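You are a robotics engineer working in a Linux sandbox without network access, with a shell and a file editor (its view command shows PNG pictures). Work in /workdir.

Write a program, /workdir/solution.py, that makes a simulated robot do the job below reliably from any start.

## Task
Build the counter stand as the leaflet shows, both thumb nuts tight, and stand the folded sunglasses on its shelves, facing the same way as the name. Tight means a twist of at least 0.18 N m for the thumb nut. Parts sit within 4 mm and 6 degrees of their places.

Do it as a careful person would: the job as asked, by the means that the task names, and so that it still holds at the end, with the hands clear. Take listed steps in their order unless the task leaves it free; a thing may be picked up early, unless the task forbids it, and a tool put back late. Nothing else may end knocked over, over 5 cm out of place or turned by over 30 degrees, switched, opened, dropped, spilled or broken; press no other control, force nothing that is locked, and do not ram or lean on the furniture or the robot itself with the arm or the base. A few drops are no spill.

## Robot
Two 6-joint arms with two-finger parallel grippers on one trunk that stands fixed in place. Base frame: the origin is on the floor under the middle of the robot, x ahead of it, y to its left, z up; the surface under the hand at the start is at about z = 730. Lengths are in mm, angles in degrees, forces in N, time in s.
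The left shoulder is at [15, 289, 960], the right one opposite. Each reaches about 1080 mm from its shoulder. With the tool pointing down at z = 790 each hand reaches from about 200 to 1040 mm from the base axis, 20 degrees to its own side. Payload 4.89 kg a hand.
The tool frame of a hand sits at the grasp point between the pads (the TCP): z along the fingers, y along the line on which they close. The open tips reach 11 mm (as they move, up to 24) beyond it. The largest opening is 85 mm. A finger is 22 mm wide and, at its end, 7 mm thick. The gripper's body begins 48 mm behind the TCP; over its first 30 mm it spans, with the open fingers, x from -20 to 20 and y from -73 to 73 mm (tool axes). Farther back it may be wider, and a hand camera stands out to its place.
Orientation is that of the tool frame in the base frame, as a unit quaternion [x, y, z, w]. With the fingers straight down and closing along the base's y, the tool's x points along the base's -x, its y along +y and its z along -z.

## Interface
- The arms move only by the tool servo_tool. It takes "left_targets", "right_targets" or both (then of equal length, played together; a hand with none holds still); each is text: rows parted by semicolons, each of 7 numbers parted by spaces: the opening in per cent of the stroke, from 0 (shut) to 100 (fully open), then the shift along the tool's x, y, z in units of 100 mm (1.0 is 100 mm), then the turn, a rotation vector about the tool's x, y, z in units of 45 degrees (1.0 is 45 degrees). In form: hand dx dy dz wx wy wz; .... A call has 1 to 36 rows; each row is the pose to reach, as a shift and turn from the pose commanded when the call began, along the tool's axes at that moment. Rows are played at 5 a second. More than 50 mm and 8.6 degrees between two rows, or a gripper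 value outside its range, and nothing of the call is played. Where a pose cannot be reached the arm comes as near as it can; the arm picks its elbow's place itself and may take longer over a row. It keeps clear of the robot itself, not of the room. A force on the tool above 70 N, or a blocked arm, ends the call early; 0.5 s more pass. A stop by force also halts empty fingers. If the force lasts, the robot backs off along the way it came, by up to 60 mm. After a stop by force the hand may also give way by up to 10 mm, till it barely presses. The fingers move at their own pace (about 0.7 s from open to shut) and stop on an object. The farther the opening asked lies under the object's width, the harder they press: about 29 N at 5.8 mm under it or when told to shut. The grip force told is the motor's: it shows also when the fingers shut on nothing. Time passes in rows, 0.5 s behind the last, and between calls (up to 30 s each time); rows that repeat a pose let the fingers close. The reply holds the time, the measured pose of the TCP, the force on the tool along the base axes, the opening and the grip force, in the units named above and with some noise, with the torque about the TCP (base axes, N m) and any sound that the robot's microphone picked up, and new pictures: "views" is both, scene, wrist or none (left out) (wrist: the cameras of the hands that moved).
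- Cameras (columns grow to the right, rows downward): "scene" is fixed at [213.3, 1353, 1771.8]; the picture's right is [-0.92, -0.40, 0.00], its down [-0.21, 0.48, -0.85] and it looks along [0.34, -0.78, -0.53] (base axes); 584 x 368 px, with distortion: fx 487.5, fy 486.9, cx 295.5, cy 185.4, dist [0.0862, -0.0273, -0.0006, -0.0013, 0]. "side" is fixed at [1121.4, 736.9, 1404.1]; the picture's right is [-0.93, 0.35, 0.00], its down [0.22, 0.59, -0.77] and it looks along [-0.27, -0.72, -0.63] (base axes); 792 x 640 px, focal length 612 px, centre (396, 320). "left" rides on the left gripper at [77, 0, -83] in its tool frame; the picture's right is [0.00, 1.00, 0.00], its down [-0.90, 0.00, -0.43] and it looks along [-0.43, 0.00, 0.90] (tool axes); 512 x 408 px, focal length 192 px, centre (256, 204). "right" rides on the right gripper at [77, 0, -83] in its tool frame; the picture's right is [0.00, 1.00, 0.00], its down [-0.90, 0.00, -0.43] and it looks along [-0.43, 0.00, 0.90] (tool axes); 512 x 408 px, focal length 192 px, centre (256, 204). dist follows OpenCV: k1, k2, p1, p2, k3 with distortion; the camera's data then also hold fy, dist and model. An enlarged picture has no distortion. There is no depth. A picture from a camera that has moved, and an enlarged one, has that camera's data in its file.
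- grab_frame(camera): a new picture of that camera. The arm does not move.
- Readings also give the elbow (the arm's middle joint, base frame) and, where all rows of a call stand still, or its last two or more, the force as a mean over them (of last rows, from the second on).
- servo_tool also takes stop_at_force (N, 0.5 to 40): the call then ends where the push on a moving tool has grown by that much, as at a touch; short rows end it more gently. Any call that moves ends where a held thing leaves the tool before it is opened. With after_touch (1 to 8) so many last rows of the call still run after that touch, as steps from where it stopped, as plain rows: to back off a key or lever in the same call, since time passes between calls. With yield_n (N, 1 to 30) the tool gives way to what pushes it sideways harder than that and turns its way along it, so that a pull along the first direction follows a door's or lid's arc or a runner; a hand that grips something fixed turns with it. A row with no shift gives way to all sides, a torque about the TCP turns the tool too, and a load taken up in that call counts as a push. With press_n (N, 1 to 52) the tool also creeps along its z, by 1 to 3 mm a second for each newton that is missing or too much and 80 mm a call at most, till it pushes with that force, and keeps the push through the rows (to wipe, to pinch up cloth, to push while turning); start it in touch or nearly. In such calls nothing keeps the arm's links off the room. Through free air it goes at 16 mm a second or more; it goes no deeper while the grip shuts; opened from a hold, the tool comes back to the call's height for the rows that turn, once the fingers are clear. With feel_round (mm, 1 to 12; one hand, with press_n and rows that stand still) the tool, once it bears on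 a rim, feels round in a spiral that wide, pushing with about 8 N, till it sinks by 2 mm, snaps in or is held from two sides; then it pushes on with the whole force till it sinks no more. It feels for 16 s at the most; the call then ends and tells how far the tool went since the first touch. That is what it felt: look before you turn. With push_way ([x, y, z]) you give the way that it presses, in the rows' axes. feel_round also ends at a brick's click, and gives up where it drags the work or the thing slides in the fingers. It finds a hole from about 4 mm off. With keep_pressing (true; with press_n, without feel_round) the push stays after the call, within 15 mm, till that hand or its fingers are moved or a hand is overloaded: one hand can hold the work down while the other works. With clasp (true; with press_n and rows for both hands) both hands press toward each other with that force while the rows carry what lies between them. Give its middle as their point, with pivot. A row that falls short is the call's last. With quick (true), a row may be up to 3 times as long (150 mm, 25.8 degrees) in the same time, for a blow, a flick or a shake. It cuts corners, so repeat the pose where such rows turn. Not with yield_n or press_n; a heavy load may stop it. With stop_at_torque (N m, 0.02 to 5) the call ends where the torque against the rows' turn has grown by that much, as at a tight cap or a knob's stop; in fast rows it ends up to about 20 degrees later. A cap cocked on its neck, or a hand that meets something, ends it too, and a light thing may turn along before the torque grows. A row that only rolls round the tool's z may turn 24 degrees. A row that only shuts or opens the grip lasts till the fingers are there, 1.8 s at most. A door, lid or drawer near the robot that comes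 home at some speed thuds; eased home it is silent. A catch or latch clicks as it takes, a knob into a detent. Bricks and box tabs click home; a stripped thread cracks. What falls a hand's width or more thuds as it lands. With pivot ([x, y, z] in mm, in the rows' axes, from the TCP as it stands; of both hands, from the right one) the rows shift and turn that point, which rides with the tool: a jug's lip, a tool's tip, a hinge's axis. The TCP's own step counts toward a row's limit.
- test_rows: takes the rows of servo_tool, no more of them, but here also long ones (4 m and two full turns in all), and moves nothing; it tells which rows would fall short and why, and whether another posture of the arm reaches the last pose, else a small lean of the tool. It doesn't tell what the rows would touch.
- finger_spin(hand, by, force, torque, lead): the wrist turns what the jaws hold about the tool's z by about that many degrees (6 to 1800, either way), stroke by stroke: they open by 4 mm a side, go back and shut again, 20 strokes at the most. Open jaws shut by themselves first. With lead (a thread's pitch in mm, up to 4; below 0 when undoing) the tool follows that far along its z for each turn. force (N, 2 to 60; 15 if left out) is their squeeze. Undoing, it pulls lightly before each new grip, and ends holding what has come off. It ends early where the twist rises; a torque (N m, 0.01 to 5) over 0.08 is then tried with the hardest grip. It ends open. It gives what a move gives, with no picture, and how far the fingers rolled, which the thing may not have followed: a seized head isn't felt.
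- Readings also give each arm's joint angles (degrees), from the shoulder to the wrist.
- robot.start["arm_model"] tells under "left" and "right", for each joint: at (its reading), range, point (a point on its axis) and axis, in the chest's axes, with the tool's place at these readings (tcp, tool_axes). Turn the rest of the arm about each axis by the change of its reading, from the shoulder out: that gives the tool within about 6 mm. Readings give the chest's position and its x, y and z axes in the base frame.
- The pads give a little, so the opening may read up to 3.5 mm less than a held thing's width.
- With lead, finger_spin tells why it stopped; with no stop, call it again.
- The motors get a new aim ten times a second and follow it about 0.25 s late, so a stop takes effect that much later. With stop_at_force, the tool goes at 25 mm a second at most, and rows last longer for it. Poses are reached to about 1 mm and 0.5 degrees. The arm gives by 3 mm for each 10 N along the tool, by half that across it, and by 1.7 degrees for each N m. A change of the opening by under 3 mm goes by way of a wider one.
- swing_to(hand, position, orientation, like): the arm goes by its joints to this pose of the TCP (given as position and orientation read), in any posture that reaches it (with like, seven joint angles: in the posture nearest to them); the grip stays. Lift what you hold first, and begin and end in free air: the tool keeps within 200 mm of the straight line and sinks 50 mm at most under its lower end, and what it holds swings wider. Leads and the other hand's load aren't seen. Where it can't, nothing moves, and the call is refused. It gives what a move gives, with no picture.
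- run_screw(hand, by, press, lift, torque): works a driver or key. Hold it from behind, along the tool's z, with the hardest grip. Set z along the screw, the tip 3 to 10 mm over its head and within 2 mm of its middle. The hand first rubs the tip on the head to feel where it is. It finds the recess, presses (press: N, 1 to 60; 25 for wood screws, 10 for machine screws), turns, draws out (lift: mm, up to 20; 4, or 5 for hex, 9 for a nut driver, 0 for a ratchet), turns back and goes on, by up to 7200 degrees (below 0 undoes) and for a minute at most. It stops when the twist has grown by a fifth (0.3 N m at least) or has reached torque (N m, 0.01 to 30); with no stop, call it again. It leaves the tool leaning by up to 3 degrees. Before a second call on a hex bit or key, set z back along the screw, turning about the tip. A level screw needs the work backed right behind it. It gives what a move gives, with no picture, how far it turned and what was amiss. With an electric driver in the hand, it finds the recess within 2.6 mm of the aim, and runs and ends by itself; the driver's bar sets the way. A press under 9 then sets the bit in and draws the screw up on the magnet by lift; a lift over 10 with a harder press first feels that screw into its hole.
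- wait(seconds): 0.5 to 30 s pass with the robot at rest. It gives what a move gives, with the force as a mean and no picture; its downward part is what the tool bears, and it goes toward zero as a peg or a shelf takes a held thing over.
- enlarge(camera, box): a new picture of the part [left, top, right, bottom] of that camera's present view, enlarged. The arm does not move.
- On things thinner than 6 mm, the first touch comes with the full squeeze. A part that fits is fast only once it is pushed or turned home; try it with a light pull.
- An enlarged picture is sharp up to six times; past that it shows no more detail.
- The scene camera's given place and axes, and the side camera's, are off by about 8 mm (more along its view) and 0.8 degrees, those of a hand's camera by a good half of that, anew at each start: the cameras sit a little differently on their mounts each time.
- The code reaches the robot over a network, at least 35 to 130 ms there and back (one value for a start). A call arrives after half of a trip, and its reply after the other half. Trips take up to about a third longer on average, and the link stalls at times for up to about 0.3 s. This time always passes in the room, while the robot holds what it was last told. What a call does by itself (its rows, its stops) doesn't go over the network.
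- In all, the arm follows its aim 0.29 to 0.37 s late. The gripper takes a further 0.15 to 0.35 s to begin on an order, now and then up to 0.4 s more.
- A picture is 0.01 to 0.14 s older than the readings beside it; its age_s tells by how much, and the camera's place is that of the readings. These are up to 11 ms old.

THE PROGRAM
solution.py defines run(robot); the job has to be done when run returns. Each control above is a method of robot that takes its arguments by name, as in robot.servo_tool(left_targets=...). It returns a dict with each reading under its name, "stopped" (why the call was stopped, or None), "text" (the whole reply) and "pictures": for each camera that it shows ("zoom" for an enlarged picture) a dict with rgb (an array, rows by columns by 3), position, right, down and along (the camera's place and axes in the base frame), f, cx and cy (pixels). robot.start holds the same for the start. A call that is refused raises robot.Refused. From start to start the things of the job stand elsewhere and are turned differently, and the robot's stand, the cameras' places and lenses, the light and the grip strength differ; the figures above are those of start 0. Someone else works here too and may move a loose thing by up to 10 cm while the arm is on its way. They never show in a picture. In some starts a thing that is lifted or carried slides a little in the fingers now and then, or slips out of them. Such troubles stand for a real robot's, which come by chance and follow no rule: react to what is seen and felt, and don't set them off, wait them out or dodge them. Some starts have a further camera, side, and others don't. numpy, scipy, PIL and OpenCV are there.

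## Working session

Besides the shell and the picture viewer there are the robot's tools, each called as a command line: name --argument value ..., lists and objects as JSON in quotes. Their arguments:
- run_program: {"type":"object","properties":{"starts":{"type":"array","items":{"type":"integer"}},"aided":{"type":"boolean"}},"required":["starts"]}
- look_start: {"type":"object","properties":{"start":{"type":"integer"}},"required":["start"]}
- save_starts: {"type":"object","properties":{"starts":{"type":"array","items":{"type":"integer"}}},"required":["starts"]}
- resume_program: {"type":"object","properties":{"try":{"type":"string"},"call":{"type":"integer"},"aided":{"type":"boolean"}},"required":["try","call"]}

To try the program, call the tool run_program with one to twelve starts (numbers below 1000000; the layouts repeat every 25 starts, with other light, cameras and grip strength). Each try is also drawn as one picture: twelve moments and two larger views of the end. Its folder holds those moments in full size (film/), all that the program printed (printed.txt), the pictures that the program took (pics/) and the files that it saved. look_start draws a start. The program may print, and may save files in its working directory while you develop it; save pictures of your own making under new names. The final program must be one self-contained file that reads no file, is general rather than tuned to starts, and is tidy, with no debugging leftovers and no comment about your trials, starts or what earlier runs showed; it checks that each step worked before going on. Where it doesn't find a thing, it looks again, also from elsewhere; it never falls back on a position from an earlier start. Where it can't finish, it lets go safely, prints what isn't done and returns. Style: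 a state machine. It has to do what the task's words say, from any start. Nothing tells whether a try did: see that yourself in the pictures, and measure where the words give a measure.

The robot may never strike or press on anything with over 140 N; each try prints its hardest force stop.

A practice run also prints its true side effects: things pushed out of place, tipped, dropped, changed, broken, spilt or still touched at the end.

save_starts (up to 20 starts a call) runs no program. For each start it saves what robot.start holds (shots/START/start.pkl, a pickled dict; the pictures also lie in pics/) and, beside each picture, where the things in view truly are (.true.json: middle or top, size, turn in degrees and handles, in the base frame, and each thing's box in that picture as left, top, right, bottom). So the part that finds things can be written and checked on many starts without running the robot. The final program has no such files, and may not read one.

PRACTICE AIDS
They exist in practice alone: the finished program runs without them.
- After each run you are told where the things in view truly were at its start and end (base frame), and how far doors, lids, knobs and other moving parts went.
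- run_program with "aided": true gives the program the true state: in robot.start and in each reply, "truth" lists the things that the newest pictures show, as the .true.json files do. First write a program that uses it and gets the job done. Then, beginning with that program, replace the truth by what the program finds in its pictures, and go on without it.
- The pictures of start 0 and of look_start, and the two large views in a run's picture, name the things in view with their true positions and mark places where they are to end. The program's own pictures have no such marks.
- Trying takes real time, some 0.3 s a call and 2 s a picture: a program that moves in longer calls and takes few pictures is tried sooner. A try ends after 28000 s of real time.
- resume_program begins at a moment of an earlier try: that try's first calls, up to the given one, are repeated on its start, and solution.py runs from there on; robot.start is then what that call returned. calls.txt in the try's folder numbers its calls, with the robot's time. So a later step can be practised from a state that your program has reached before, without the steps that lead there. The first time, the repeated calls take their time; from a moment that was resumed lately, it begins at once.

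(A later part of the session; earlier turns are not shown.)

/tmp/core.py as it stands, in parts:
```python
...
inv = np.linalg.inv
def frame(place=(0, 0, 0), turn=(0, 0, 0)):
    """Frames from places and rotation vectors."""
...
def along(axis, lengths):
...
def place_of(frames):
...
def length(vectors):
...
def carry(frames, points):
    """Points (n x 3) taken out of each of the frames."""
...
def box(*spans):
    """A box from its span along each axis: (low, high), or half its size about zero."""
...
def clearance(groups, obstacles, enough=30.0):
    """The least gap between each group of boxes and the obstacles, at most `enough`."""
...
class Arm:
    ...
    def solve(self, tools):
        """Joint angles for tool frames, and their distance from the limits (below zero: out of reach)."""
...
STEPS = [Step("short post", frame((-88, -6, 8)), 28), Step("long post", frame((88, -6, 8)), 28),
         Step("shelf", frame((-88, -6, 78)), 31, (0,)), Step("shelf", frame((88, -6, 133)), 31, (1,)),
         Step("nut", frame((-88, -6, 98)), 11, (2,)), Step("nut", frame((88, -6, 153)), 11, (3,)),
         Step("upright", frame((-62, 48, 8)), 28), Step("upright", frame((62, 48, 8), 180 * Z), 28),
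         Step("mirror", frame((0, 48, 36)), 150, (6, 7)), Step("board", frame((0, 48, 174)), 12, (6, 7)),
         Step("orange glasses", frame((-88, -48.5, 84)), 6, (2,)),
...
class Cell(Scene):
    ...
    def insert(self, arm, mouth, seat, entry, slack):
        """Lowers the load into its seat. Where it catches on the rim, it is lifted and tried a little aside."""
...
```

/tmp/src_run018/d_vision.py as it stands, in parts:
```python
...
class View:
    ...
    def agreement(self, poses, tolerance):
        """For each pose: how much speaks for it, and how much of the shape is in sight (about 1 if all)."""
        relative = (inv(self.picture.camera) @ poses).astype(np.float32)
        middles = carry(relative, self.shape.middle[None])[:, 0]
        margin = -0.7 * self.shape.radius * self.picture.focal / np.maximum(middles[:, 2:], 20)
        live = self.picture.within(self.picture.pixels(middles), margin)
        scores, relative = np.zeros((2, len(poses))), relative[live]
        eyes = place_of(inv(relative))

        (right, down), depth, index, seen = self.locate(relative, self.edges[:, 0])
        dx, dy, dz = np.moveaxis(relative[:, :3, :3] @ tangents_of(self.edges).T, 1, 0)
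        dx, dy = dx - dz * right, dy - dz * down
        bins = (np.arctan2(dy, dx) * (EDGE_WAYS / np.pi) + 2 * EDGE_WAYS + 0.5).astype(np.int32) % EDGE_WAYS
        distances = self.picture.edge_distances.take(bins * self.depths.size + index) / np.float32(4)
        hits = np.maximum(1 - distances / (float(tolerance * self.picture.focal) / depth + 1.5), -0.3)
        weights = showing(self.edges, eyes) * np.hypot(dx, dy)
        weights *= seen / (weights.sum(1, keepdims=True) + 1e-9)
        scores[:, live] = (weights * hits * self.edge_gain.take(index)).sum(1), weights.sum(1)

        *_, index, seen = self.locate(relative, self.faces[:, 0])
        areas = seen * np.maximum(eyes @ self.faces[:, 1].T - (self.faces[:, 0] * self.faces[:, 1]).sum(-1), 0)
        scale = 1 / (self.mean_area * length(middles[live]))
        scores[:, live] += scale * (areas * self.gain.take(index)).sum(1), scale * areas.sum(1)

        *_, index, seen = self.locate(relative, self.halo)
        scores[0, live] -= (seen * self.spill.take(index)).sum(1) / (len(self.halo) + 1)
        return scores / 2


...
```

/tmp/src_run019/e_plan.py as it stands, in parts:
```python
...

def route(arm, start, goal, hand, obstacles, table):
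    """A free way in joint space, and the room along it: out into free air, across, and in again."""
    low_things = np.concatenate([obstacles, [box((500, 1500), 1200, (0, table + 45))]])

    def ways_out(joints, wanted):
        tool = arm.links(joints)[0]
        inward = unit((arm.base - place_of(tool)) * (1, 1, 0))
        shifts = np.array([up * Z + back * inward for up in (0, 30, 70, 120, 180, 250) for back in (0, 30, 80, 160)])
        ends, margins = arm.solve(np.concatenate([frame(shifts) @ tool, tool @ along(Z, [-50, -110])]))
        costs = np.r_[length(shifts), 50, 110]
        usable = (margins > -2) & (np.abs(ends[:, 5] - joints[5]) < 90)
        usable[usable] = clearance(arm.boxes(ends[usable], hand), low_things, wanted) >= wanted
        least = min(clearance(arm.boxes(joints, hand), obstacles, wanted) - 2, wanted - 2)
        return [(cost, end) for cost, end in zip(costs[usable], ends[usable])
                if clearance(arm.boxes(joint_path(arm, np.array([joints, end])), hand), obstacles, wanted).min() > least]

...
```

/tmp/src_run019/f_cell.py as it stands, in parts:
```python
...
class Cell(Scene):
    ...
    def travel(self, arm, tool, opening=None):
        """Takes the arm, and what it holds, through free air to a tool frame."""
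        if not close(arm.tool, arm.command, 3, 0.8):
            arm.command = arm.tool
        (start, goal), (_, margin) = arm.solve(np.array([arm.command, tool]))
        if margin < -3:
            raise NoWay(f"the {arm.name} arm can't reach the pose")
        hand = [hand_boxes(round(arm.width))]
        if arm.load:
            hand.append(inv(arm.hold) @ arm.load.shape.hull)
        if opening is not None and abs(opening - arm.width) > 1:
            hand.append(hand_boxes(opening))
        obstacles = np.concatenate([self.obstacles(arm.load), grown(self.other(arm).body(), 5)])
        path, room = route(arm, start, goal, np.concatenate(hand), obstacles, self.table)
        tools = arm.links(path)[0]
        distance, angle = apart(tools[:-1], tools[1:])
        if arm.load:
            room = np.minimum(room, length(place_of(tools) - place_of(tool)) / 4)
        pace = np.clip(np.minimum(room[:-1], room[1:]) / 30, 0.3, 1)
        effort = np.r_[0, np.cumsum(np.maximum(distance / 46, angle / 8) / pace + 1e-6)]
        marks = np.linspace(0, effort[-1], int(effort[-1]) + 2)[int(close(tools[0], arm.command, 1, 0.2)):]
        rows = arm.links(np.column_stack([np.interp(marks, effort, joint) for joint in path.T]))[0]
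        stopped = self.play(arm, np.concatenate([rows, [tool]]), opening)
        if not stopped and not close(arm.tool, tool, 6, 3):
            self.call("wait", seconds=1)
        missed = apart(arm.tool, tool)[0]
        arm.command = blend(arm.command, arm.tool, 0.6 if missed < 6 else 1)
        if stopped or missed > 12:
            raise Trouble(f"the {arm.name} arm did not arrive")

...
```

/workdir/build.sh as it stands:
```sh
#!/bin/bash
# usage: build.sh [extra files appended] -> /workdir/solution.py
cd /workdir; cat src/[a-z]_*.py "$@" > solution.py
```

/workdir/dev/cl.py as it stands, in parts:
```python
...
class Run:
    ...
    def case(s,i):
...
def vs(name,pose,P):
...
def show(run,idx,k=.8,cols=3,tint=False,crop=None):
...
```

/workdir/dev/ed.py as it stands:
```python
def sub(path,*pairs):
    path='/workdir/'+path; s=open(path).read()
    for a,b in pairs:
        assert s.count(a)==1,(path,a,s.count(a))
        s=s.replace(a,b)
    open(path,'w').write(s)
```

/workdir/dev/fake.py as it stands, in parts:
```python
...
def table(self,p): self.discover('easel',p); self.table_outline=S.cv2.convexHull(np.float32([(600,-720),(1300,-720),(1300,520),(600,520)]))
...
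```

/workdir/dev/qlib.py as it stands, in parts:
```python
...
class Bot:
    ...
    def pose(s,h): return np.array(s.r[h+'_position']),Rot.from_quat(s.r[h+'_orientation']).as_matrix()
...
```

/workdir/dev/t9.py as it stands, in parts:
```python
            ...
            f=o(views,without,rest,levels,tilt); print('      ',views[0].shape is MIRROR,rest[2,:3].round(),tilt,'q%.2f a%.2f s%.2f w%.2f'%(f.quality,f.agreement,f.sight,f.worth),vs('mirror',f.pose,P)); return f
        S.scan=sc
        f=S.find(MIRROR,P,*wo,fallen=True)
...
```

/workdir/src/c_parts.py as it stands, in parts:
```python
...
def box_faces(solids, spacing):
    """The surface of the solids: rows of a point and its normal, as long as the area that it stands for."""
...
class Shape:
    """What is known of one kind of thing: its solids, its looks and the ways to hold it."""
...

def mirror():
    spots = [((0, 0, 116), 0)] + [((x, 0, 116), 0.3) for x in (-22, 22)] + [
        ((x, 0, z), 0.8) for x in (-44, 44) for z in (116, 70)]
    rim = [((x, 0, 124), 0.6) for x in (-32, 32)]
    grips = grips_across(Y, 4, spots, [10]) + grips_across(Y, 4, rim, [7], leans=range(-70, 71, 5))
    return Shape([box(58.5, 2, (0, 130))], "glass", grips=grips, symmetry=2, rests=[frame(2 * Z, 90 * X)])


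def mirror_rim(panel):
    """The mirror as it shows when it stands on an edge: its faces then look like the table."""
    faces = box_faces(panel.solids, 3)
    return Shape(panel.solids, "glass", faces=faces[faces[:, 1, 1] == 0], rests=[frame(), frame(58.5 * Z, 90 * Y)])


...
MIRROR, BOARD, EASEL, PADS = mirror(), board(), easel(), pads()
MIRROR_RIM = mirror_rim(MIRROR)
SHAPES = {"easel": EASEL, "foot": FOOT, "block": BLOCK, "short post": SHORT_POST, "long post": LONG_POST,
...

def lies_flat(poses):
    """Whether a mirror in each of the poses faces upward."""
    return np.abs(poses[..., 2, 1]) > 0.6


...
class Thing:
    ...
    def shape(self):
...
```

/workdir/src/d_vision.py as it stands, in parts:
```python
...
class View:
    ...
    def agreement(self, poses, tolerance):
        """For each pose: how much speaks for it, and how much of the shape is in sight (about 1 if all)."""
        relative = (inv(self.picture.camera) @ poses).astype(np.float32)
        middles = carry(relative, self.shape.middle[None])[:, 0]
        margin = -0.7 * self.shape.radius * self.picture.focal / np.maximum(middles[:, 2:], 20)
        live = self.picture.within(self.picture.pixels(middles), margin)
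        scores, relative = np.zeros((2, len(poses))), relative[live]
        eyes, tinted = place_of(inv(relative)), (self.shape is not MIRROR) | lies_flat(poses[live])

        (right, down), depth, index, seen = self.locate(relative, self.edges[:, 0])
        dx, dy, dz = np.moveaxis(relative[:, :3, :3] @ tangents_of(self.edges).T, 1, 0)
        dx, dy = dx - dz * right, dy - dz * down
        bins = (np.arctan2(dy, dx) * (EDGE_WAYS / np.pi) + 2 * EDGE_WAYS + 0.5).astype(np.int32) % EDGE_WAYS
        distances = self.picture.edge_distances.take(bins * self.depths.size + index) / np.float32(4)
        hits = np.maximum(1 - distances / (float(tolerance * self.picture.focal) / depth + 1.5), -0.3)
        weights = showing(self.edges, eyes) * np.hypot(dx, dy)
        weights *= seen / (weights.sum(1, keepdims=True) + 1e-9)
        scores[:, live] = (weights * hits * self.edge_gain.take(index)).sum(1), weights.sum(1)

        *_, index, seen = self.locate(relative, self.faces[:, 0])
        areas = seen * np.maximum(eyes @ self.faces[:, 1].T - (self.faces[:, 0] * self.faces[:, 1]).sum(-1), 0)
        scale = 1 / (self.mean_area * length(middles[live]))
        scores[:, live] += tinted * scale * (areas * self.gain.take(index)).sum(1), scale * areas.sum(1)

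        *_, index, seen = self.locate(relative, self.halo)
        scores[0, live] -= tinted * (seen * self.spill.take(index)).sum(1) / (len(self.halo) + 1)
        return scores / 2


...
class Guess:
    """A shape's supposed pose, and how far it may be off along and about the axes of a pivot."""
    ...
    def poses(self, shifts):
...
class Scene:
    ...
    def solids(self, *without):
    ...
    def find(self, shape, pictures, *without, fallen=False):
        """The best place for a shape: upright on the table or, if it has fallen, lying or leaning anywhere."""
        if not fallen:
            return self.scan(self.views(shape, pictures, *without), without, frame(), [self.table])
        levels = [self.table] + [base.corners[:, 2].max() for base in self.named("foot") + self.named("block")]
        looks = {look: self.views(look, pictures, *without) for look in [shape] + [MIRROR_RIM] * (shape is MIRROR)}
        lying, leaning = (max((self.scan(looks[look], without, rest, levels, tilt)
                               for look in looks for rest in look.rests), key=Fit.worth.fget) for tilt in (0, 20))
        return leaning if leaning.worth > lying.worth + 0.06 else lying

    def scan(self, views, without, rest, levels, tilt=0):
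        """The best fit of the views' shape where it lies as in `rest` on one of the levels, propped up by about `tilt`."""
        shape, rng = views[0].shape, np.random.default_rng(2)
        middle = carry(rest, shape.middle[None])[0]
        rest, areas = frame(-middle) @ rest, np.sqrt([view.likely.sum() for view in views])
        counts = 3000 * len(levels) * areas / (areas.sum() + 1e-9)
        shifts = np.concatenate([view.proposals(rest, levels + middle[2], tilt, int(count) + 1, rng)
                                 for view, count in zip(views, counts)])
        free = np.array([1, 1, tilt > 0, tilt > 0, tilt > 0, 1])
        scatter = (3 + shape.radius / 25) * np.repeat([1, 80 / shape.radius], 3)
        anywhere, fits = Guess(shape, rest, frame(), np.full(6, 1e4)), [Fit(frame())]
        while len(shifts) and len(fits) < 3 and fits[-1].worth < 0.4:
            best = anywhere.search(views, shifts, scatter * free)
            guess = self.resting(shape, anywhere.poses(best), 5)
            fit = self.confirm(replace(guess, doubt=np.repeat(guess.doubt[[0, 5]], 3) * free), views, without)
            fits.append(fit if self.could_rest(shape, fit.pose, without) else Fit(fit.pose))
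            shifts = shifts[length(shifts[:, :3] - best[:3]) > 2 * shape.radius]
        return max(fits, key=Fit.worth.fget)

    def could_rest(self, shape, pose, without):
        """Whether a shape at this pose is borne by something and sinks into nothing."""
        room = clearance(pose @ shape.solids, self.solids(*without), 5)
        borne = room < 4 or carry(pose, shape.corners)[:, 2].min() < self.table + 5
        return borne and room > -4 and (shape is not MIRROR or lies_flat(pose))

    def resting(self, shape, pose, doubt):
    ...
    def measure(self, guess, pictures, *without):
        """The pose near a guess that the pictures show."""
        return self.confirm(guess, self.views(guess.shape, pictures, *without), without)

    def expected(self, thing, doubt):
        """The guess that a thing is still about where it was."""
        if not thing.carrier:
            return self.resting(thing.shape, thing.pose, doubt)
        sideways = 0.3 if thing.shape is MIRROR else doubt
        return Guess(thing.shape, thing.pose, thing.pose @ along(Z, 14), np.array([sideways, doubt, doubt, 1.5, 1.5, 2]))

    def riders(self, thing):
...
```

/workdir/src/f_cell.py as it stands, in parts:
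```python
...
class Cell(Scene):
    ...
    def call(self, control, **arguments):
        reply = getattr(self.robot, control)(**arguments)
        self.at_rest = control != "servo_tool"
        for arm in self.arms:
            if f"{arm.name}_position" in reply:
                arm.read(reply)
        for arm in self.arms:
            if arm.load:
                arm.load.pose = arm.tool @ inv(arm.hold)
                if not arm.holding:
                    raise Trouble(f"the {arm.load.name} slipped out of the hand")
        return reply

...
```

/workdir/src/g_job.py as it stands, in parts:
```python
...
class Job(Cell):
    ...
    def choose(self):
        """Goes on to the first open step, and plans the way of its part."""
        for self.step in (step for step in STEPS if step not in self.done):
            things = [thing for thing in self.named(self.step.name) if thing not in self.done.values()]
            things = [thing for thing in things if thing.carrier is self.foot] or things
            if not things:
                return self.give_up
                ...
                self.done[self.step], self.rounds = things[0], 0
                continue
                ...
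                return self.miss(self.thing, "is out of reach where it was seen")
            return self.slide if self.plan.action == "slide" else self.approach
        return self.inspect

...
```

```bash
cd /workdir && cat > /tmp/e.py <<'E'
import sys; sys.path.insert(0,'dev')
from ed import *
sub('src/c_parts.py',
("""    return Shape([box(58.5, 2, (0, 130))], "glass", grips=grips, symmetry=2, rests=[frame(2 * Z, 90 * X)])


def mirror_rim(panel):
    \"\"\"The mirror as it shows when it stands on an edge: its faces then look like the table.\"\"\"
    faces = box_faces(panel.solids, 3)
    return Shape(panel.solids, "glass", faces=faces[faces[:, 1, 1] == 0], rests=[frame(), frame(58.5 * Z, 90 * Y)])
""","""    panel = [box(58.5, 2, (0, 130))]
    faces = box_faces(panel, 3)
    return Shape(panel, "glass", faces=faces[faces[:, 1, 1] == 0], grips=grips, symmetry=2,
                 rests=[frame(), frame(58.5 * Z, 90 * Y)])
"""),
("""def mirror():
""","""def mirror():
    \"\"\"Unless the mirror lies flat, its faces look like the table, and only its rim has a colour of its own.\"\"\"
"""),
("MIRROR_RIM = mirror_rim(MIRROR)","""FLAT_MIRROR = Shape(MIRROR.solids, "glass", rests=[frame(2 * Z, 90 * X)])"""),
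)
sub('src/d_vision.py',
("[MIRROR_RIM]","[FLAT_MIRROR]"),
("""        eyes, tinted = place_of(inv(relative)), (self.shape is not MIRROR) | lies_flat(poses[live])
""","""        eyes = place_of(inv(relative))
"""),
("+= tinted * scale *","+= scale *"),
("-= tinted * (seen","-= (seen"),
("self.could_rest(shape, fit.pose, without)","self.credible(shape, fit, without)"),
("""    def could_rest(self, shape, pose, without):
        \"\"\"Whether a shape at this pose is borne by something and sinks into nothing.\"\"\"
        room = clearance(pose @ shape.solids, self.solids(*without), 5)
        borne = room < 4 or carry(pose, shape.corners)[:, 2].min() < self.table + 5
        return borne and room > -4 and (shape is not MIRROR or lies_flat(pose))
""","""    def credible(self, shape, fit, without):
        \"\"\"Whether a shape so placed is borne by something, sinks into nothing and would look as it does.\"\"\"
        room = clearance(fit.pose @ shape.solids, self.solids(*without), 5)
        borne = room < 4 or carry(fit.pose, shape.corners)[:, 2].min() < self.table + 5
        return borne and room > -4 and {MIRROR: fit.quality > 0.7, FLAT_MIRROR: lies_flat(fit.pose)}.get(shape, True)
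"""),
("""        \"\"\"The pose near a guess that the pictures show.\"\"\"
""","""        \"\"\"The pose near a guess that the pictures show.\"\"\"
        if guess.shape is MIRROR and lies_flat(guess.pose):
            guess = replace(guess, shape=FLAT_MIRROR)
"""),
("""        sideways = 0.3 if thing.shape is MIRROR else doubt
        return Guess(thing.shape, thing.pose, thing.pose @ along(Z, 14), np.array([sideways, doubt, doubt, 1.5, 1.5, 2]))
""","""        shifts = (0.3, 1, 1) if thing.shape is MIRROR else [doubt] * 3
        return Guess(thing.shape, thing.pose, thing.pose @ along(Z, 14), np.array([*shifts, 1.5, 1.5, 2]))
"""),
)
sub('src/c_parts.py',("""def lies_flat(poses):
    \"\"\"Whether a mirror in each of the poses faces upward.\"\"\"
    return np.abs(poses[..., 2, 1]) > 0.6""","""def lies_flat(pose):
    \"\"\"Whether the mirror faces upward.\"\"\"
    return abs(pose[2, 1]) > 0.6"""))
E
python /tmp/e.py && ./build.sh && cat > dev/t14.py <<'E'
from cl import *
import glob
for r in sorted(glob.glob('/workdir/runs/01[78]_start*')):
    run=r.split('/')[-1]
    try: R=Run(run)
    except Exception: continue
    s=run[4:]
    for i,c in enumerate(R.C):
        if c['shape']=='mirror' and c['kind']=='measure' and c['state'] in('release','approach') and len(s)<120:
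            S,g,P,wo=R.case(i)
            f=S.measure(replace(g,doubt=np.array([.3,1,1,1.5,1.5,2])),P,*wo); e=vs('mirror',f.pose,P); d=inv(g.pose)@f.pose
            s+=' | %s w%.2f %s d%s'%(c['state'][:3],f.worth,'' if e is None else '%.1f,%.1f,%.1f'%tuple(e[:3]),'%.1f,%.1f,%.1f'%tuple(d[:3,3]))
    print(s,flush=True)
E
python dev/t14.py; sed -i 's/^        S.scan=sc/        #S.scan=sc/' dev/t9.py; python dev/t9.py
```

```text
import 2.3
start12
start4
start8
start32 | app w0.66 -1.4,-1.7,0.2 d0.0,0.4,-0.1 | rel w0.52 -0.4,0.9,-0.5 d-0.0,0.2,0.4 | app w0.13 -1.0,7.7,-0.3 d0.0,0.1,-0.0
start33 | app w0.58 -0.0,-0.7,-0.2 d0.1,-1.5,0.3 | rel w0.52 -0.7,0.9,-0.5 d0.0,1.4,0.4
start35 | app w0.61 -0.3,-0.9,0.0 d-0.0,-0.8,0.1 | rel w0.55 0.2,-1.6,0.1 d0.0,0.1,-0.2 | app w0.14 1.7,6.1,-2.4 d0.0,0.0,0.0
start42 | app w0.60 0.8,-0.5,-0.2 d0.0,-1.3,0.3 | rel w0.48 1.7,0.8,0.2 d-0.0,1.6,-0.0
start43 | app w0.70 -0.6,1.0,0.2 d0.1,-0.5,-0.1
start44 | app w0.59 0.6,0.3,0.3 d0.0,-1.4,-0.2 | rel w0.43 -0.4,-0.1,-0.6 d0.1,0.6,0.8
start45 | app w0.56 -0.1,-1.6,0.0 d0.0,-1.2,0.0 | rel w0.63 0.2,1.3,-0.1 d-0.0,-0.1,0.0
start46 | app w0.60 0.3,-0.7,-0.1 d-0.0,-0.5,0.2 | rel w0.64 -0.9,0.6,0.2 d0.0,0.4,-0.3
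start47 | app w0.67 -0.4,0.0,0.2 d-0.0,-0.2,-0.1 | rel w0.59 0.2,-0.8,-0.3 d-0.0,2.0,0.4
start48 | app w0.70 -0.5,-1.3,-0.0 d-0.0,-0.2,0.1 | rel w0.53 -0.3,1.2,-0.1 d-0.1,0.3,0.0
start49 | app w0.50 -0.1,-0.2,-0.0 d-0.0,-0.2,0.1 | rel w0.53 -0.7,-0.3,0.6 d-0.0,-0.4,-0.7
import 2.1
019_start7 101 2 q0.88 a0.58 s1.77 w0.58 [745.44 365.71 788.5 ] [-1.  0.  0.] [ -0.1   -0.75  -0.5  -89.94  90.  ] 15s
019_start7 105 10 q0.80 a0.62 s3.38 w0.62 [741.05 235.86 788.5 ] [-1.  0.  0.] [-0.24 -0.82 -0.5  89.93 90.  ] 39s
018_start43 97 2 q0.85 a0.81 s2.39 w0.81 [949.26 242.07 758.  ] [0. 1. 0.] [ 1.3   1.37  0.   -0.32 90.  ] 14s
018_start43 99 4 q0.86 a0.80 s2.39 w0.80 [949.26 242.11 758.  ] [0. 1. 0.] [ 1.3   1.35  0.   -0.34 90.  ] 21s
018_start43 103 2 q0.00 a0.00 s0.00 w0.00 [0. 0. 0.] [0. 0. 1.] [886. 251. 693. -97.  90.] 17s
018_start43 105 4 q0.00 a0.00 s0.00 w0.00 [0. 0. 0.] [0. 0. 1.] [886. 251. 693. -97.  90.] 30s
018_start32 101 2 q0.98 a0.76 s1.52 w0.76 [971.56  -4.   741.64] [ 0.1  -0.48  0.87] [-54.06   5.88  32.81 176.15   0.  ] 16s
018_start32 103 4 q0.73 a0.25 s0.23 w0.12 [927.59 117.33 732.  ] [0. 1. 0.] [  23.27 -125.53   99.     -0.29    0.  ] 27s
018_start32 107 2 q0.00 a0.00 s0.00 w0.00 [0. 0. 0.] [0. 0. 1.] [886.  -4. 766. -94.   0.] 11s
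```

```bash
cd /workdir && cat > /tmp/e.py <<'E'
import sys; sys.path.insert(0,'dev')
from ed import *
sub('src/e_plan.py',
("""def route(arm, start, goal, hand, obstacles, table):
    \"\"\"A free way in joint space, and the room along it: out into free air, across, and in again.\"\"\"
""","""def route(arm, start, goal, hand, obstacles, table, brink):
    \"\"\"A free way in joint space, and the room along it: out into free air, across, and in again.

    A load is kept beyond x = `brink`, over the table, where that can be done.
    \"\"\"
"""),
("""        ends, margins = arm.solve(np.concatenate([frame(shifts) @ tool, tool @ along(Z, [-50, -110])]))
        costs = np.r_[length(shifts), 50, 110]
""","""        tools = np.concatenate([frame(shifts) @ tool, tool @ along(Z, [-50, -110])])
        ends, margins = arm.solve(tools)
        costs = np.r_[length(shifts), 50, 110] + 8 * bool(arm.load) * np.maximum(0, brink - tools[:, 0, 3])
"""))
sub('src/f_cell.py',("obstacles, self.table)\n        tools","obstacles, self.table, self.table_front + 140)\n        tools"))
E
python /tmp/e.py && ./build.sh && cat dev/fake.py dev/t3.py; dev/lg.sh 019_start2 | head -30; grep -n "servo" runs/019_start2/calls.txt | sed -n 1,3p | cut -c1-200
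```

```text
"""kinematic stand-in robot with mocked vision, to catch errors before a real run"""
import sys; sys.path[:0]=['/workdir','/workdir/dev']
import os,pickle,numpy as np,importlib,io,contextlib
import off
import solution as S
class Fake:
    class Refused(Exception): pass
    def __init__(s,n,slip=None):
        s.start=pickle.load(open(f'/workdir/shots/{n}/start.pkl','rb')); s.r={k:v for k,v in s.start.items() if k not in('pictures','arm_model')}; s.n=0; s.r['text']=''
        s.T={h:S.Arm(h,s.start).tool for h in('left','right')}; s.W=[(t.name,t.pose) for t in off.things(n)]+[('easel',S.frame((1020,265,730),(0,0,-92)))]; s.turned=0; s.w={}; s.slip=slip; s.worst=99
    def servo_tool(s,left_targets=None,right_targets=None,**k):
        j=s.job; h='left' if left_targets else 'right'; arm=j.arms[h=='right']; R=np.array([[float(x) for x in r.split()] for r in (left_targets or right_targets).split(';')]); assert len(R)<=36
        F=np.concatenate([[np.eye(4)],S.frame(R[:,1:4]*100,R[:,4:]*45)]); d,a=S.apart(F[:-1],F[1:]); q=3 if k.get('quick') else 1; assert d.max()<=50*q and a.max()<=8.6*q,(d.max(),a.max())
        m=arm.solve(s.T[h]@F)[1].min()
        if m<-.5: print('   !! margin %.1f in'%m,j.state)
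        s.T[h]=s.T[h]@F[-1]; s.r['t']+=.2*len(R)+.7; s.n+=1; s.r['stopped']=None; o=R[-1,0]*.85
        if arm.load and k.get('stop_at_force',99)<7:
            floor=j.seat(j.step)[2,3]+6*(j.step.name=='nut') if j.state=='mount' else j.origin.pose[2,3] if j.state in('put_back','give_up') else 730
            z=(s.T[h]@S.inv(arm.hold))[2,3]
            if z<floor: s.T[h][2,3]+=floor-z; s.r['stopped']='force'
        if 'stop_at_torque' in k:
            s.turned+=a.sum()
            if s.turned>1800: s.r['stopped']='torque'
        elif j.state!='tighten': s.turned=0
        if j.state in('take','tighten'): s.w[h]=j.plan.grip.width
        if j.state=='hand_over' and arm is not j.plan.arm: s.w[h]=j.plan.next_grip.width
        if s.slip and arm.load and j.state=='mount' and j.step.name==s.slip: s.slip=None; s.w[h]=0; s.r['stopped']='left the tool'
        w=s.w.get(h,0); s.r[h+'_gripper_width']=max(o,w); s.r[h+'_finger_force']=float(np.clip(5*(w-o),0,29))
        s.r[h+'_position']=s.T[h][:3,3].copy(); s.r[h+'_orientation']=S.Rotation.from_matrix(s.T[h][:3,:3]).as_quat()
        s.r[h+'_joint angles']=np.insert(arm.solve(s.T[h])[0],2,0)
        return dict(s.r)
    def wait(s,seconds): s.r['t']+=seconds; return dict(s.r,stopped=None)
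    def enlarge(s,camera,box):
        C=s.T[camera]@S.CAMERA_MOUNT; s.pics=getattr(s,'pics',0)+1
        return dict(text='',stopped=None,pictures={'zoom':dict(rgb=np.zeros((40,50,3),np.uint8),position=C[:3,3],right=C[:3,0],down=C[:3,1],along=C[:3,2],f=300,cx=256,cy=204)})
def find(self,shape,pictures,*w,**k):
    for n,p in f.W:
        if S.SHAPES[n] is shape and not any(t.name==n and np.allclose(t.pose,p) for t in self.things): return S.Fit(p,1,.7,1)
    return S.Fit(np.eye(4))
def measure(self,g,p,*w):
    ok=self.state!='survey' or any(S.SHAPES[n] is g.shape and S.apart(q,g.pose)[0]<5 for n,q in f.W)
    return S.Fit(g.pose,1,.7 if ok else -.3,1)
def table(self,p): self.discover('easel',p); self.table_outline=S.cv2.convexHull(np.float32([(600,-720),(1300,-720),(1300,520),(600,520)]))
S.Scene.find=find; S.Scene.measure=measure; S.Scene.find_table=table; S.Scene.calibrate=lambda s,p:bool(s.named('foot')) or not s.things.append(S.Thing('foot',dict(f.W)['foot']))
S.Scene.find_pads=lambda s,p:None
S.Scene.markings=lambda s,b,pose,p: 1. if np.allclose(pose,b.pose) else 0.
os.chdir('/tmp')
for n in eval(sys.argv[1]):
    f=Fake(n,*sys.argv[2:3]); f.job=j=S.Dev(f); j.notes=[]; j.cases=[]; j.pics={}; out=io.StringIO(); t0=S.time.time()
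    with contextlib.redirect_stdout(out):
        try: j.work()
        except Exception: j.notes.append(S.traceback.format_exc()[-1200:])
    open(f'/tmp/fake{n}.txt','w').write(out.getvalue())
    print(n,'done',len(j.done),'t %.0f calls %d pics %d cpu %.0f'%(f.r['t'],f.n,f.pics,S.time.time()-t0),j.notes[:6],[l for l in out.getvalue().split('\n') if '!!' in l][:4],flush=True)
from off import *
class FR:
    def __init__(s,st): s.start=st
def mkcell(s):
    c=Cell(FR(start(s))); c.things=things(s)
    pts=np.concatenate([carry(t.pose,t.shape.corners) for t in c.things])[:,:2].astype(np.float32)
    c.table_outline=cv2.convexHull(np.float32([(600,-720),(1300,-720),(1300,520),(600,520)]))
    c.table_front=600.
    c.things.append(Thing('easel',frame((1020,265,730),(0,0,-92))))
    return c
if __name__=='__main__':
  for s in eval(sys.argv[1]):
    c=mkcell(s); left=list(c.things); out=[]; t0=time.time()
    for st in STEPS:
        ps=[(Planner(c,th,st).from_table(),th) for th in left if th.name==st.name]
        p,th=min(ps,key=lambda x:x[0].cost if x[0] else 999)
        left.remove(th)
        out.append('%s%s%s%.1f'%(p.arm.name[0].upper(),{'seat':'','put down':'-put','hand over':'-hand%d'%p.pose[0,3],'slide':'-slide'}[p.action],'*'*(not np.allclose(p.grip.skew,np.eye(4))),p.cost) if p else '[%s NONE]'%st.name)
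        th.pose=c.foot.pose@st.seat
    print(s,' '.join(out),'%.1fs'%(time.time()-t0),flush=True)
   0 SURVEY 
     #2 find easel q0.79 a0.73 s2.82 at [1020.7  245.3  730. ] up [0. 0. 1.] 
     calibrated True | true [1.9 0.6 0.3] yaw 0 tilt 0
     #6 find block q0.61 a0.52 s2.44 at [759.4 243.2 730. ] up [0. 0. 1.] | true [ 1.6 -0.2  0. ] yaw 0 tilt 0
     #17 find orange glasses q0.79 a0.61 s1.76 at [629.3 -70.2 730. ] up [0. 0. 1.] | true [1.7 1.2 0.5] yaw -0 tilt 0
     #18 find nut q0.97 a0.90 s2.36 at [ 727.8 -334.8  730. ] up [0. 0. 1.] | true [1.2 0.8 0. ] yaw -124 tilt 0
     #19 find nut q0.94 a0.86 s2.39 at [ 815.  -344.6  730. ] up [0. 0. 1.] | true [ 1.  -0.4  0. ] yaw 7 tilt 0
     #20 find board q0.95 a0.88 s2.95 at [1066.6 -333.4  730. ] up [0. 0. 1.] | true [ 0.4 -0.6  0. ] yaw -1 tilt 0
     #21 find shelf q0.78 a0.75 s4.35 at [ 916.9 -379.7  730. ] up [0. 0. 1.] | true [ 1.1 -0.   0. ] yaw 0 tilt 0
     #22 find shelf q0.68 a0.77 s1.54 at [ 771.1 -500.1  730. ] up [0. 0. 1.] | true [ 0.2 -0.5  0. ] yaw -0 tilt 0
     #23 find white glasses q0.79 a0.64 s1.72 at [ 668.6 -245.3  730. ] up [0. 0. 1.] | true [ 0.4  1.3 -0.5] yaw -0 tilt 0
     cam [[-0.55, -4.08, 6.2, 0.17, -0.24, 0.02], [3.77, -2.16, 1.96, -0.29, 0.3, -0.06]] foot [array([828.1, -75.6, 729.7])] 15
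  36 ALIGN_CAMERAS 
     calibrated True | true [ 0.2  0.3 -0.1] yaw 0 tilt 0
     cam [[-0.51, -4.52, 6.43, -0.13, -0.25, 0.05], [3.89, -2.5, 2.03, -0.5, 0.29, 0.02]] foot [array([829.8, -75.3, 730.1])] 15
     plan short post right seat 0.1 spot (0, 0, 56) w 18 skew 0 lean 15 cpu 0
 125 APPROACH short post
     #34 measure short post q0.96 a0.75 s0.67 shift [0.  0.2 0.5] [-0.2  0.2 -0.1] | true [0.8 0.2 0. ] yaw 0 tilt 0
 139 TAKE short post
     #35 measure short post q0.98 a0.74 s0.71 shift [ 0.3  0.3 -0.3] [-0.1 -0.2  0.2] | true [0.4 0.3 0.3] yaw 0 tilt 0
     clasp w 18.1 30.5 F [ 0.3 -0.2 -0.5]
     plan short post right seat 0.0 spot (0, 0, 56) w 18 skew 0 lean 15 cpu 0
 152 MOUNT short post
       > - heard: thud, thud at [236.  105.4  85.7] 57 F [ 0.4  0.6 -0.2] tz -0.01 w 29.7 0.0 {}
mount: the short post slipped out of the hand
 156 RECOVER short post
       > - heard: thud, thud  F [-0.8  0.6  0. ] tz 0.0 w 39.8 0.1 {}
 161 SEARCH short post
     #36 measure foot q0.93 a0.81 s2.37 shift [ 0.4  0.3 -0. ] [ 0.  -0.   0.1] | true [-0.2  0.  -0.1] yaw 0 tilt 0
     #37 measure block q0.95 a0.72 s1.28 shift [2.1 0.1 0. ] [0.  0.  0.2] | true [-0.5 -0.3  0. ] yaw 0 tilt 0
3:3 3.1 s servo_tool
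6:6 6.3 s servo_tool
9:9 10.0 s servo_tool
```

```bash
cd /workdir && python - <<'E'
import sys; sys.path.insert(0,'dev')
from ed import *
sub('dev/fake.py',
("def table(self,p): self.discover","def table(self,p): self.table_front=600.; self.discover"),
("        s.T[h]=s.T[h]@F[-1];","""        if arm.load:
            x=S.carry(s.T[h]@F@S.inv(arm.hold),arm.load.shape.middle[None])[:,0,0]; key=S.STEPS.index(j.step); s.lo=getattr(s,'lo',{})
            if x.min()<min(670,j.origin.pose[0,3]-10): s.lo[key]=int(min(x.min(),s.lo.get(key,999)))
        s.T[h]=s.T[h]@F[-1];"""),
("j.notes[:6],","j.notes[:6],getattr(f,'lo',0),"))
E
./build.sh dev/log.py && (timeout 560 python dev/fake.py 'range(0,25,2)' > /tmp/f1.txt 2>&1 & timeout 560 python dev/fake.py 'range(1,25,2)' > /tmp/f2.txt 2>&1; wait); cat /tmp/f1.txt /tmp/f2.txt | cut -c1-220
```

```text
import 1.4
0 done 12 t 787 calls 340 pics 100 cpu 39 [] {11: 612} []
2 done 12 t 757 calls 326 pics 96 cpu 36 [] {} []
4 done 12 t 878 calls 402 pics 104 cpu 46 [] {11: 664} []
6 done 12 t 764 calls 334 pics 100 cpu 50 [] {} ['   !! margin -0.9 in mount']
8 done 12 t 787 calls 340 pics 102 cpu 47 [] {} []
10 done 12 t 738 calls 328 pics 100 cpu 51 [] {} []
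12 done 12 t 770 calls 332 pics 100 cpu 42 [] {4: 624} []
14 done 12 t 832 calls 367 pics 104 cpu 44 [] {11: 602} []
16 done 12 t 807 calls 354 pics 106 cpu 61 [] {} []
18 done 12 t 787 calls 345 pics 102 cpu 71 [] {} []
import 1.6
1 done 12 t 767 calls 335 pics 100 cpu 35 [] {10: 625} []
3 done 12 t 822 calls 356 pics 106 cpu 47 [] {} []
5 done 12 t 768 calls 340 pics 102 cpu 52 [] {} []
7 done 12 t 783 calls 363 pics 102 cpu 61 [] {} []
9 done 12 t 815 calls 374 pics 104 cpu 47 [] {} []
11 done 12 t 803 calls 351 pics 104 cpu 57 [] {} []
13 done 12 t 782 calls 341 pics 102 cpu 51 [] {} []
15 done 12 t 768 calls 342 pics 100 cpu 42 [] {} []
17 done 12 t 820 calls 385 pics 100 cpu 70 [] {} []
19 done 12 t 805 calls 347 pics 104 cpu 69 [] {} []
```

```bash
cd /workdir && ./build.sh dev/log.py && python -c "import solution"
```

```text
(no output)
```

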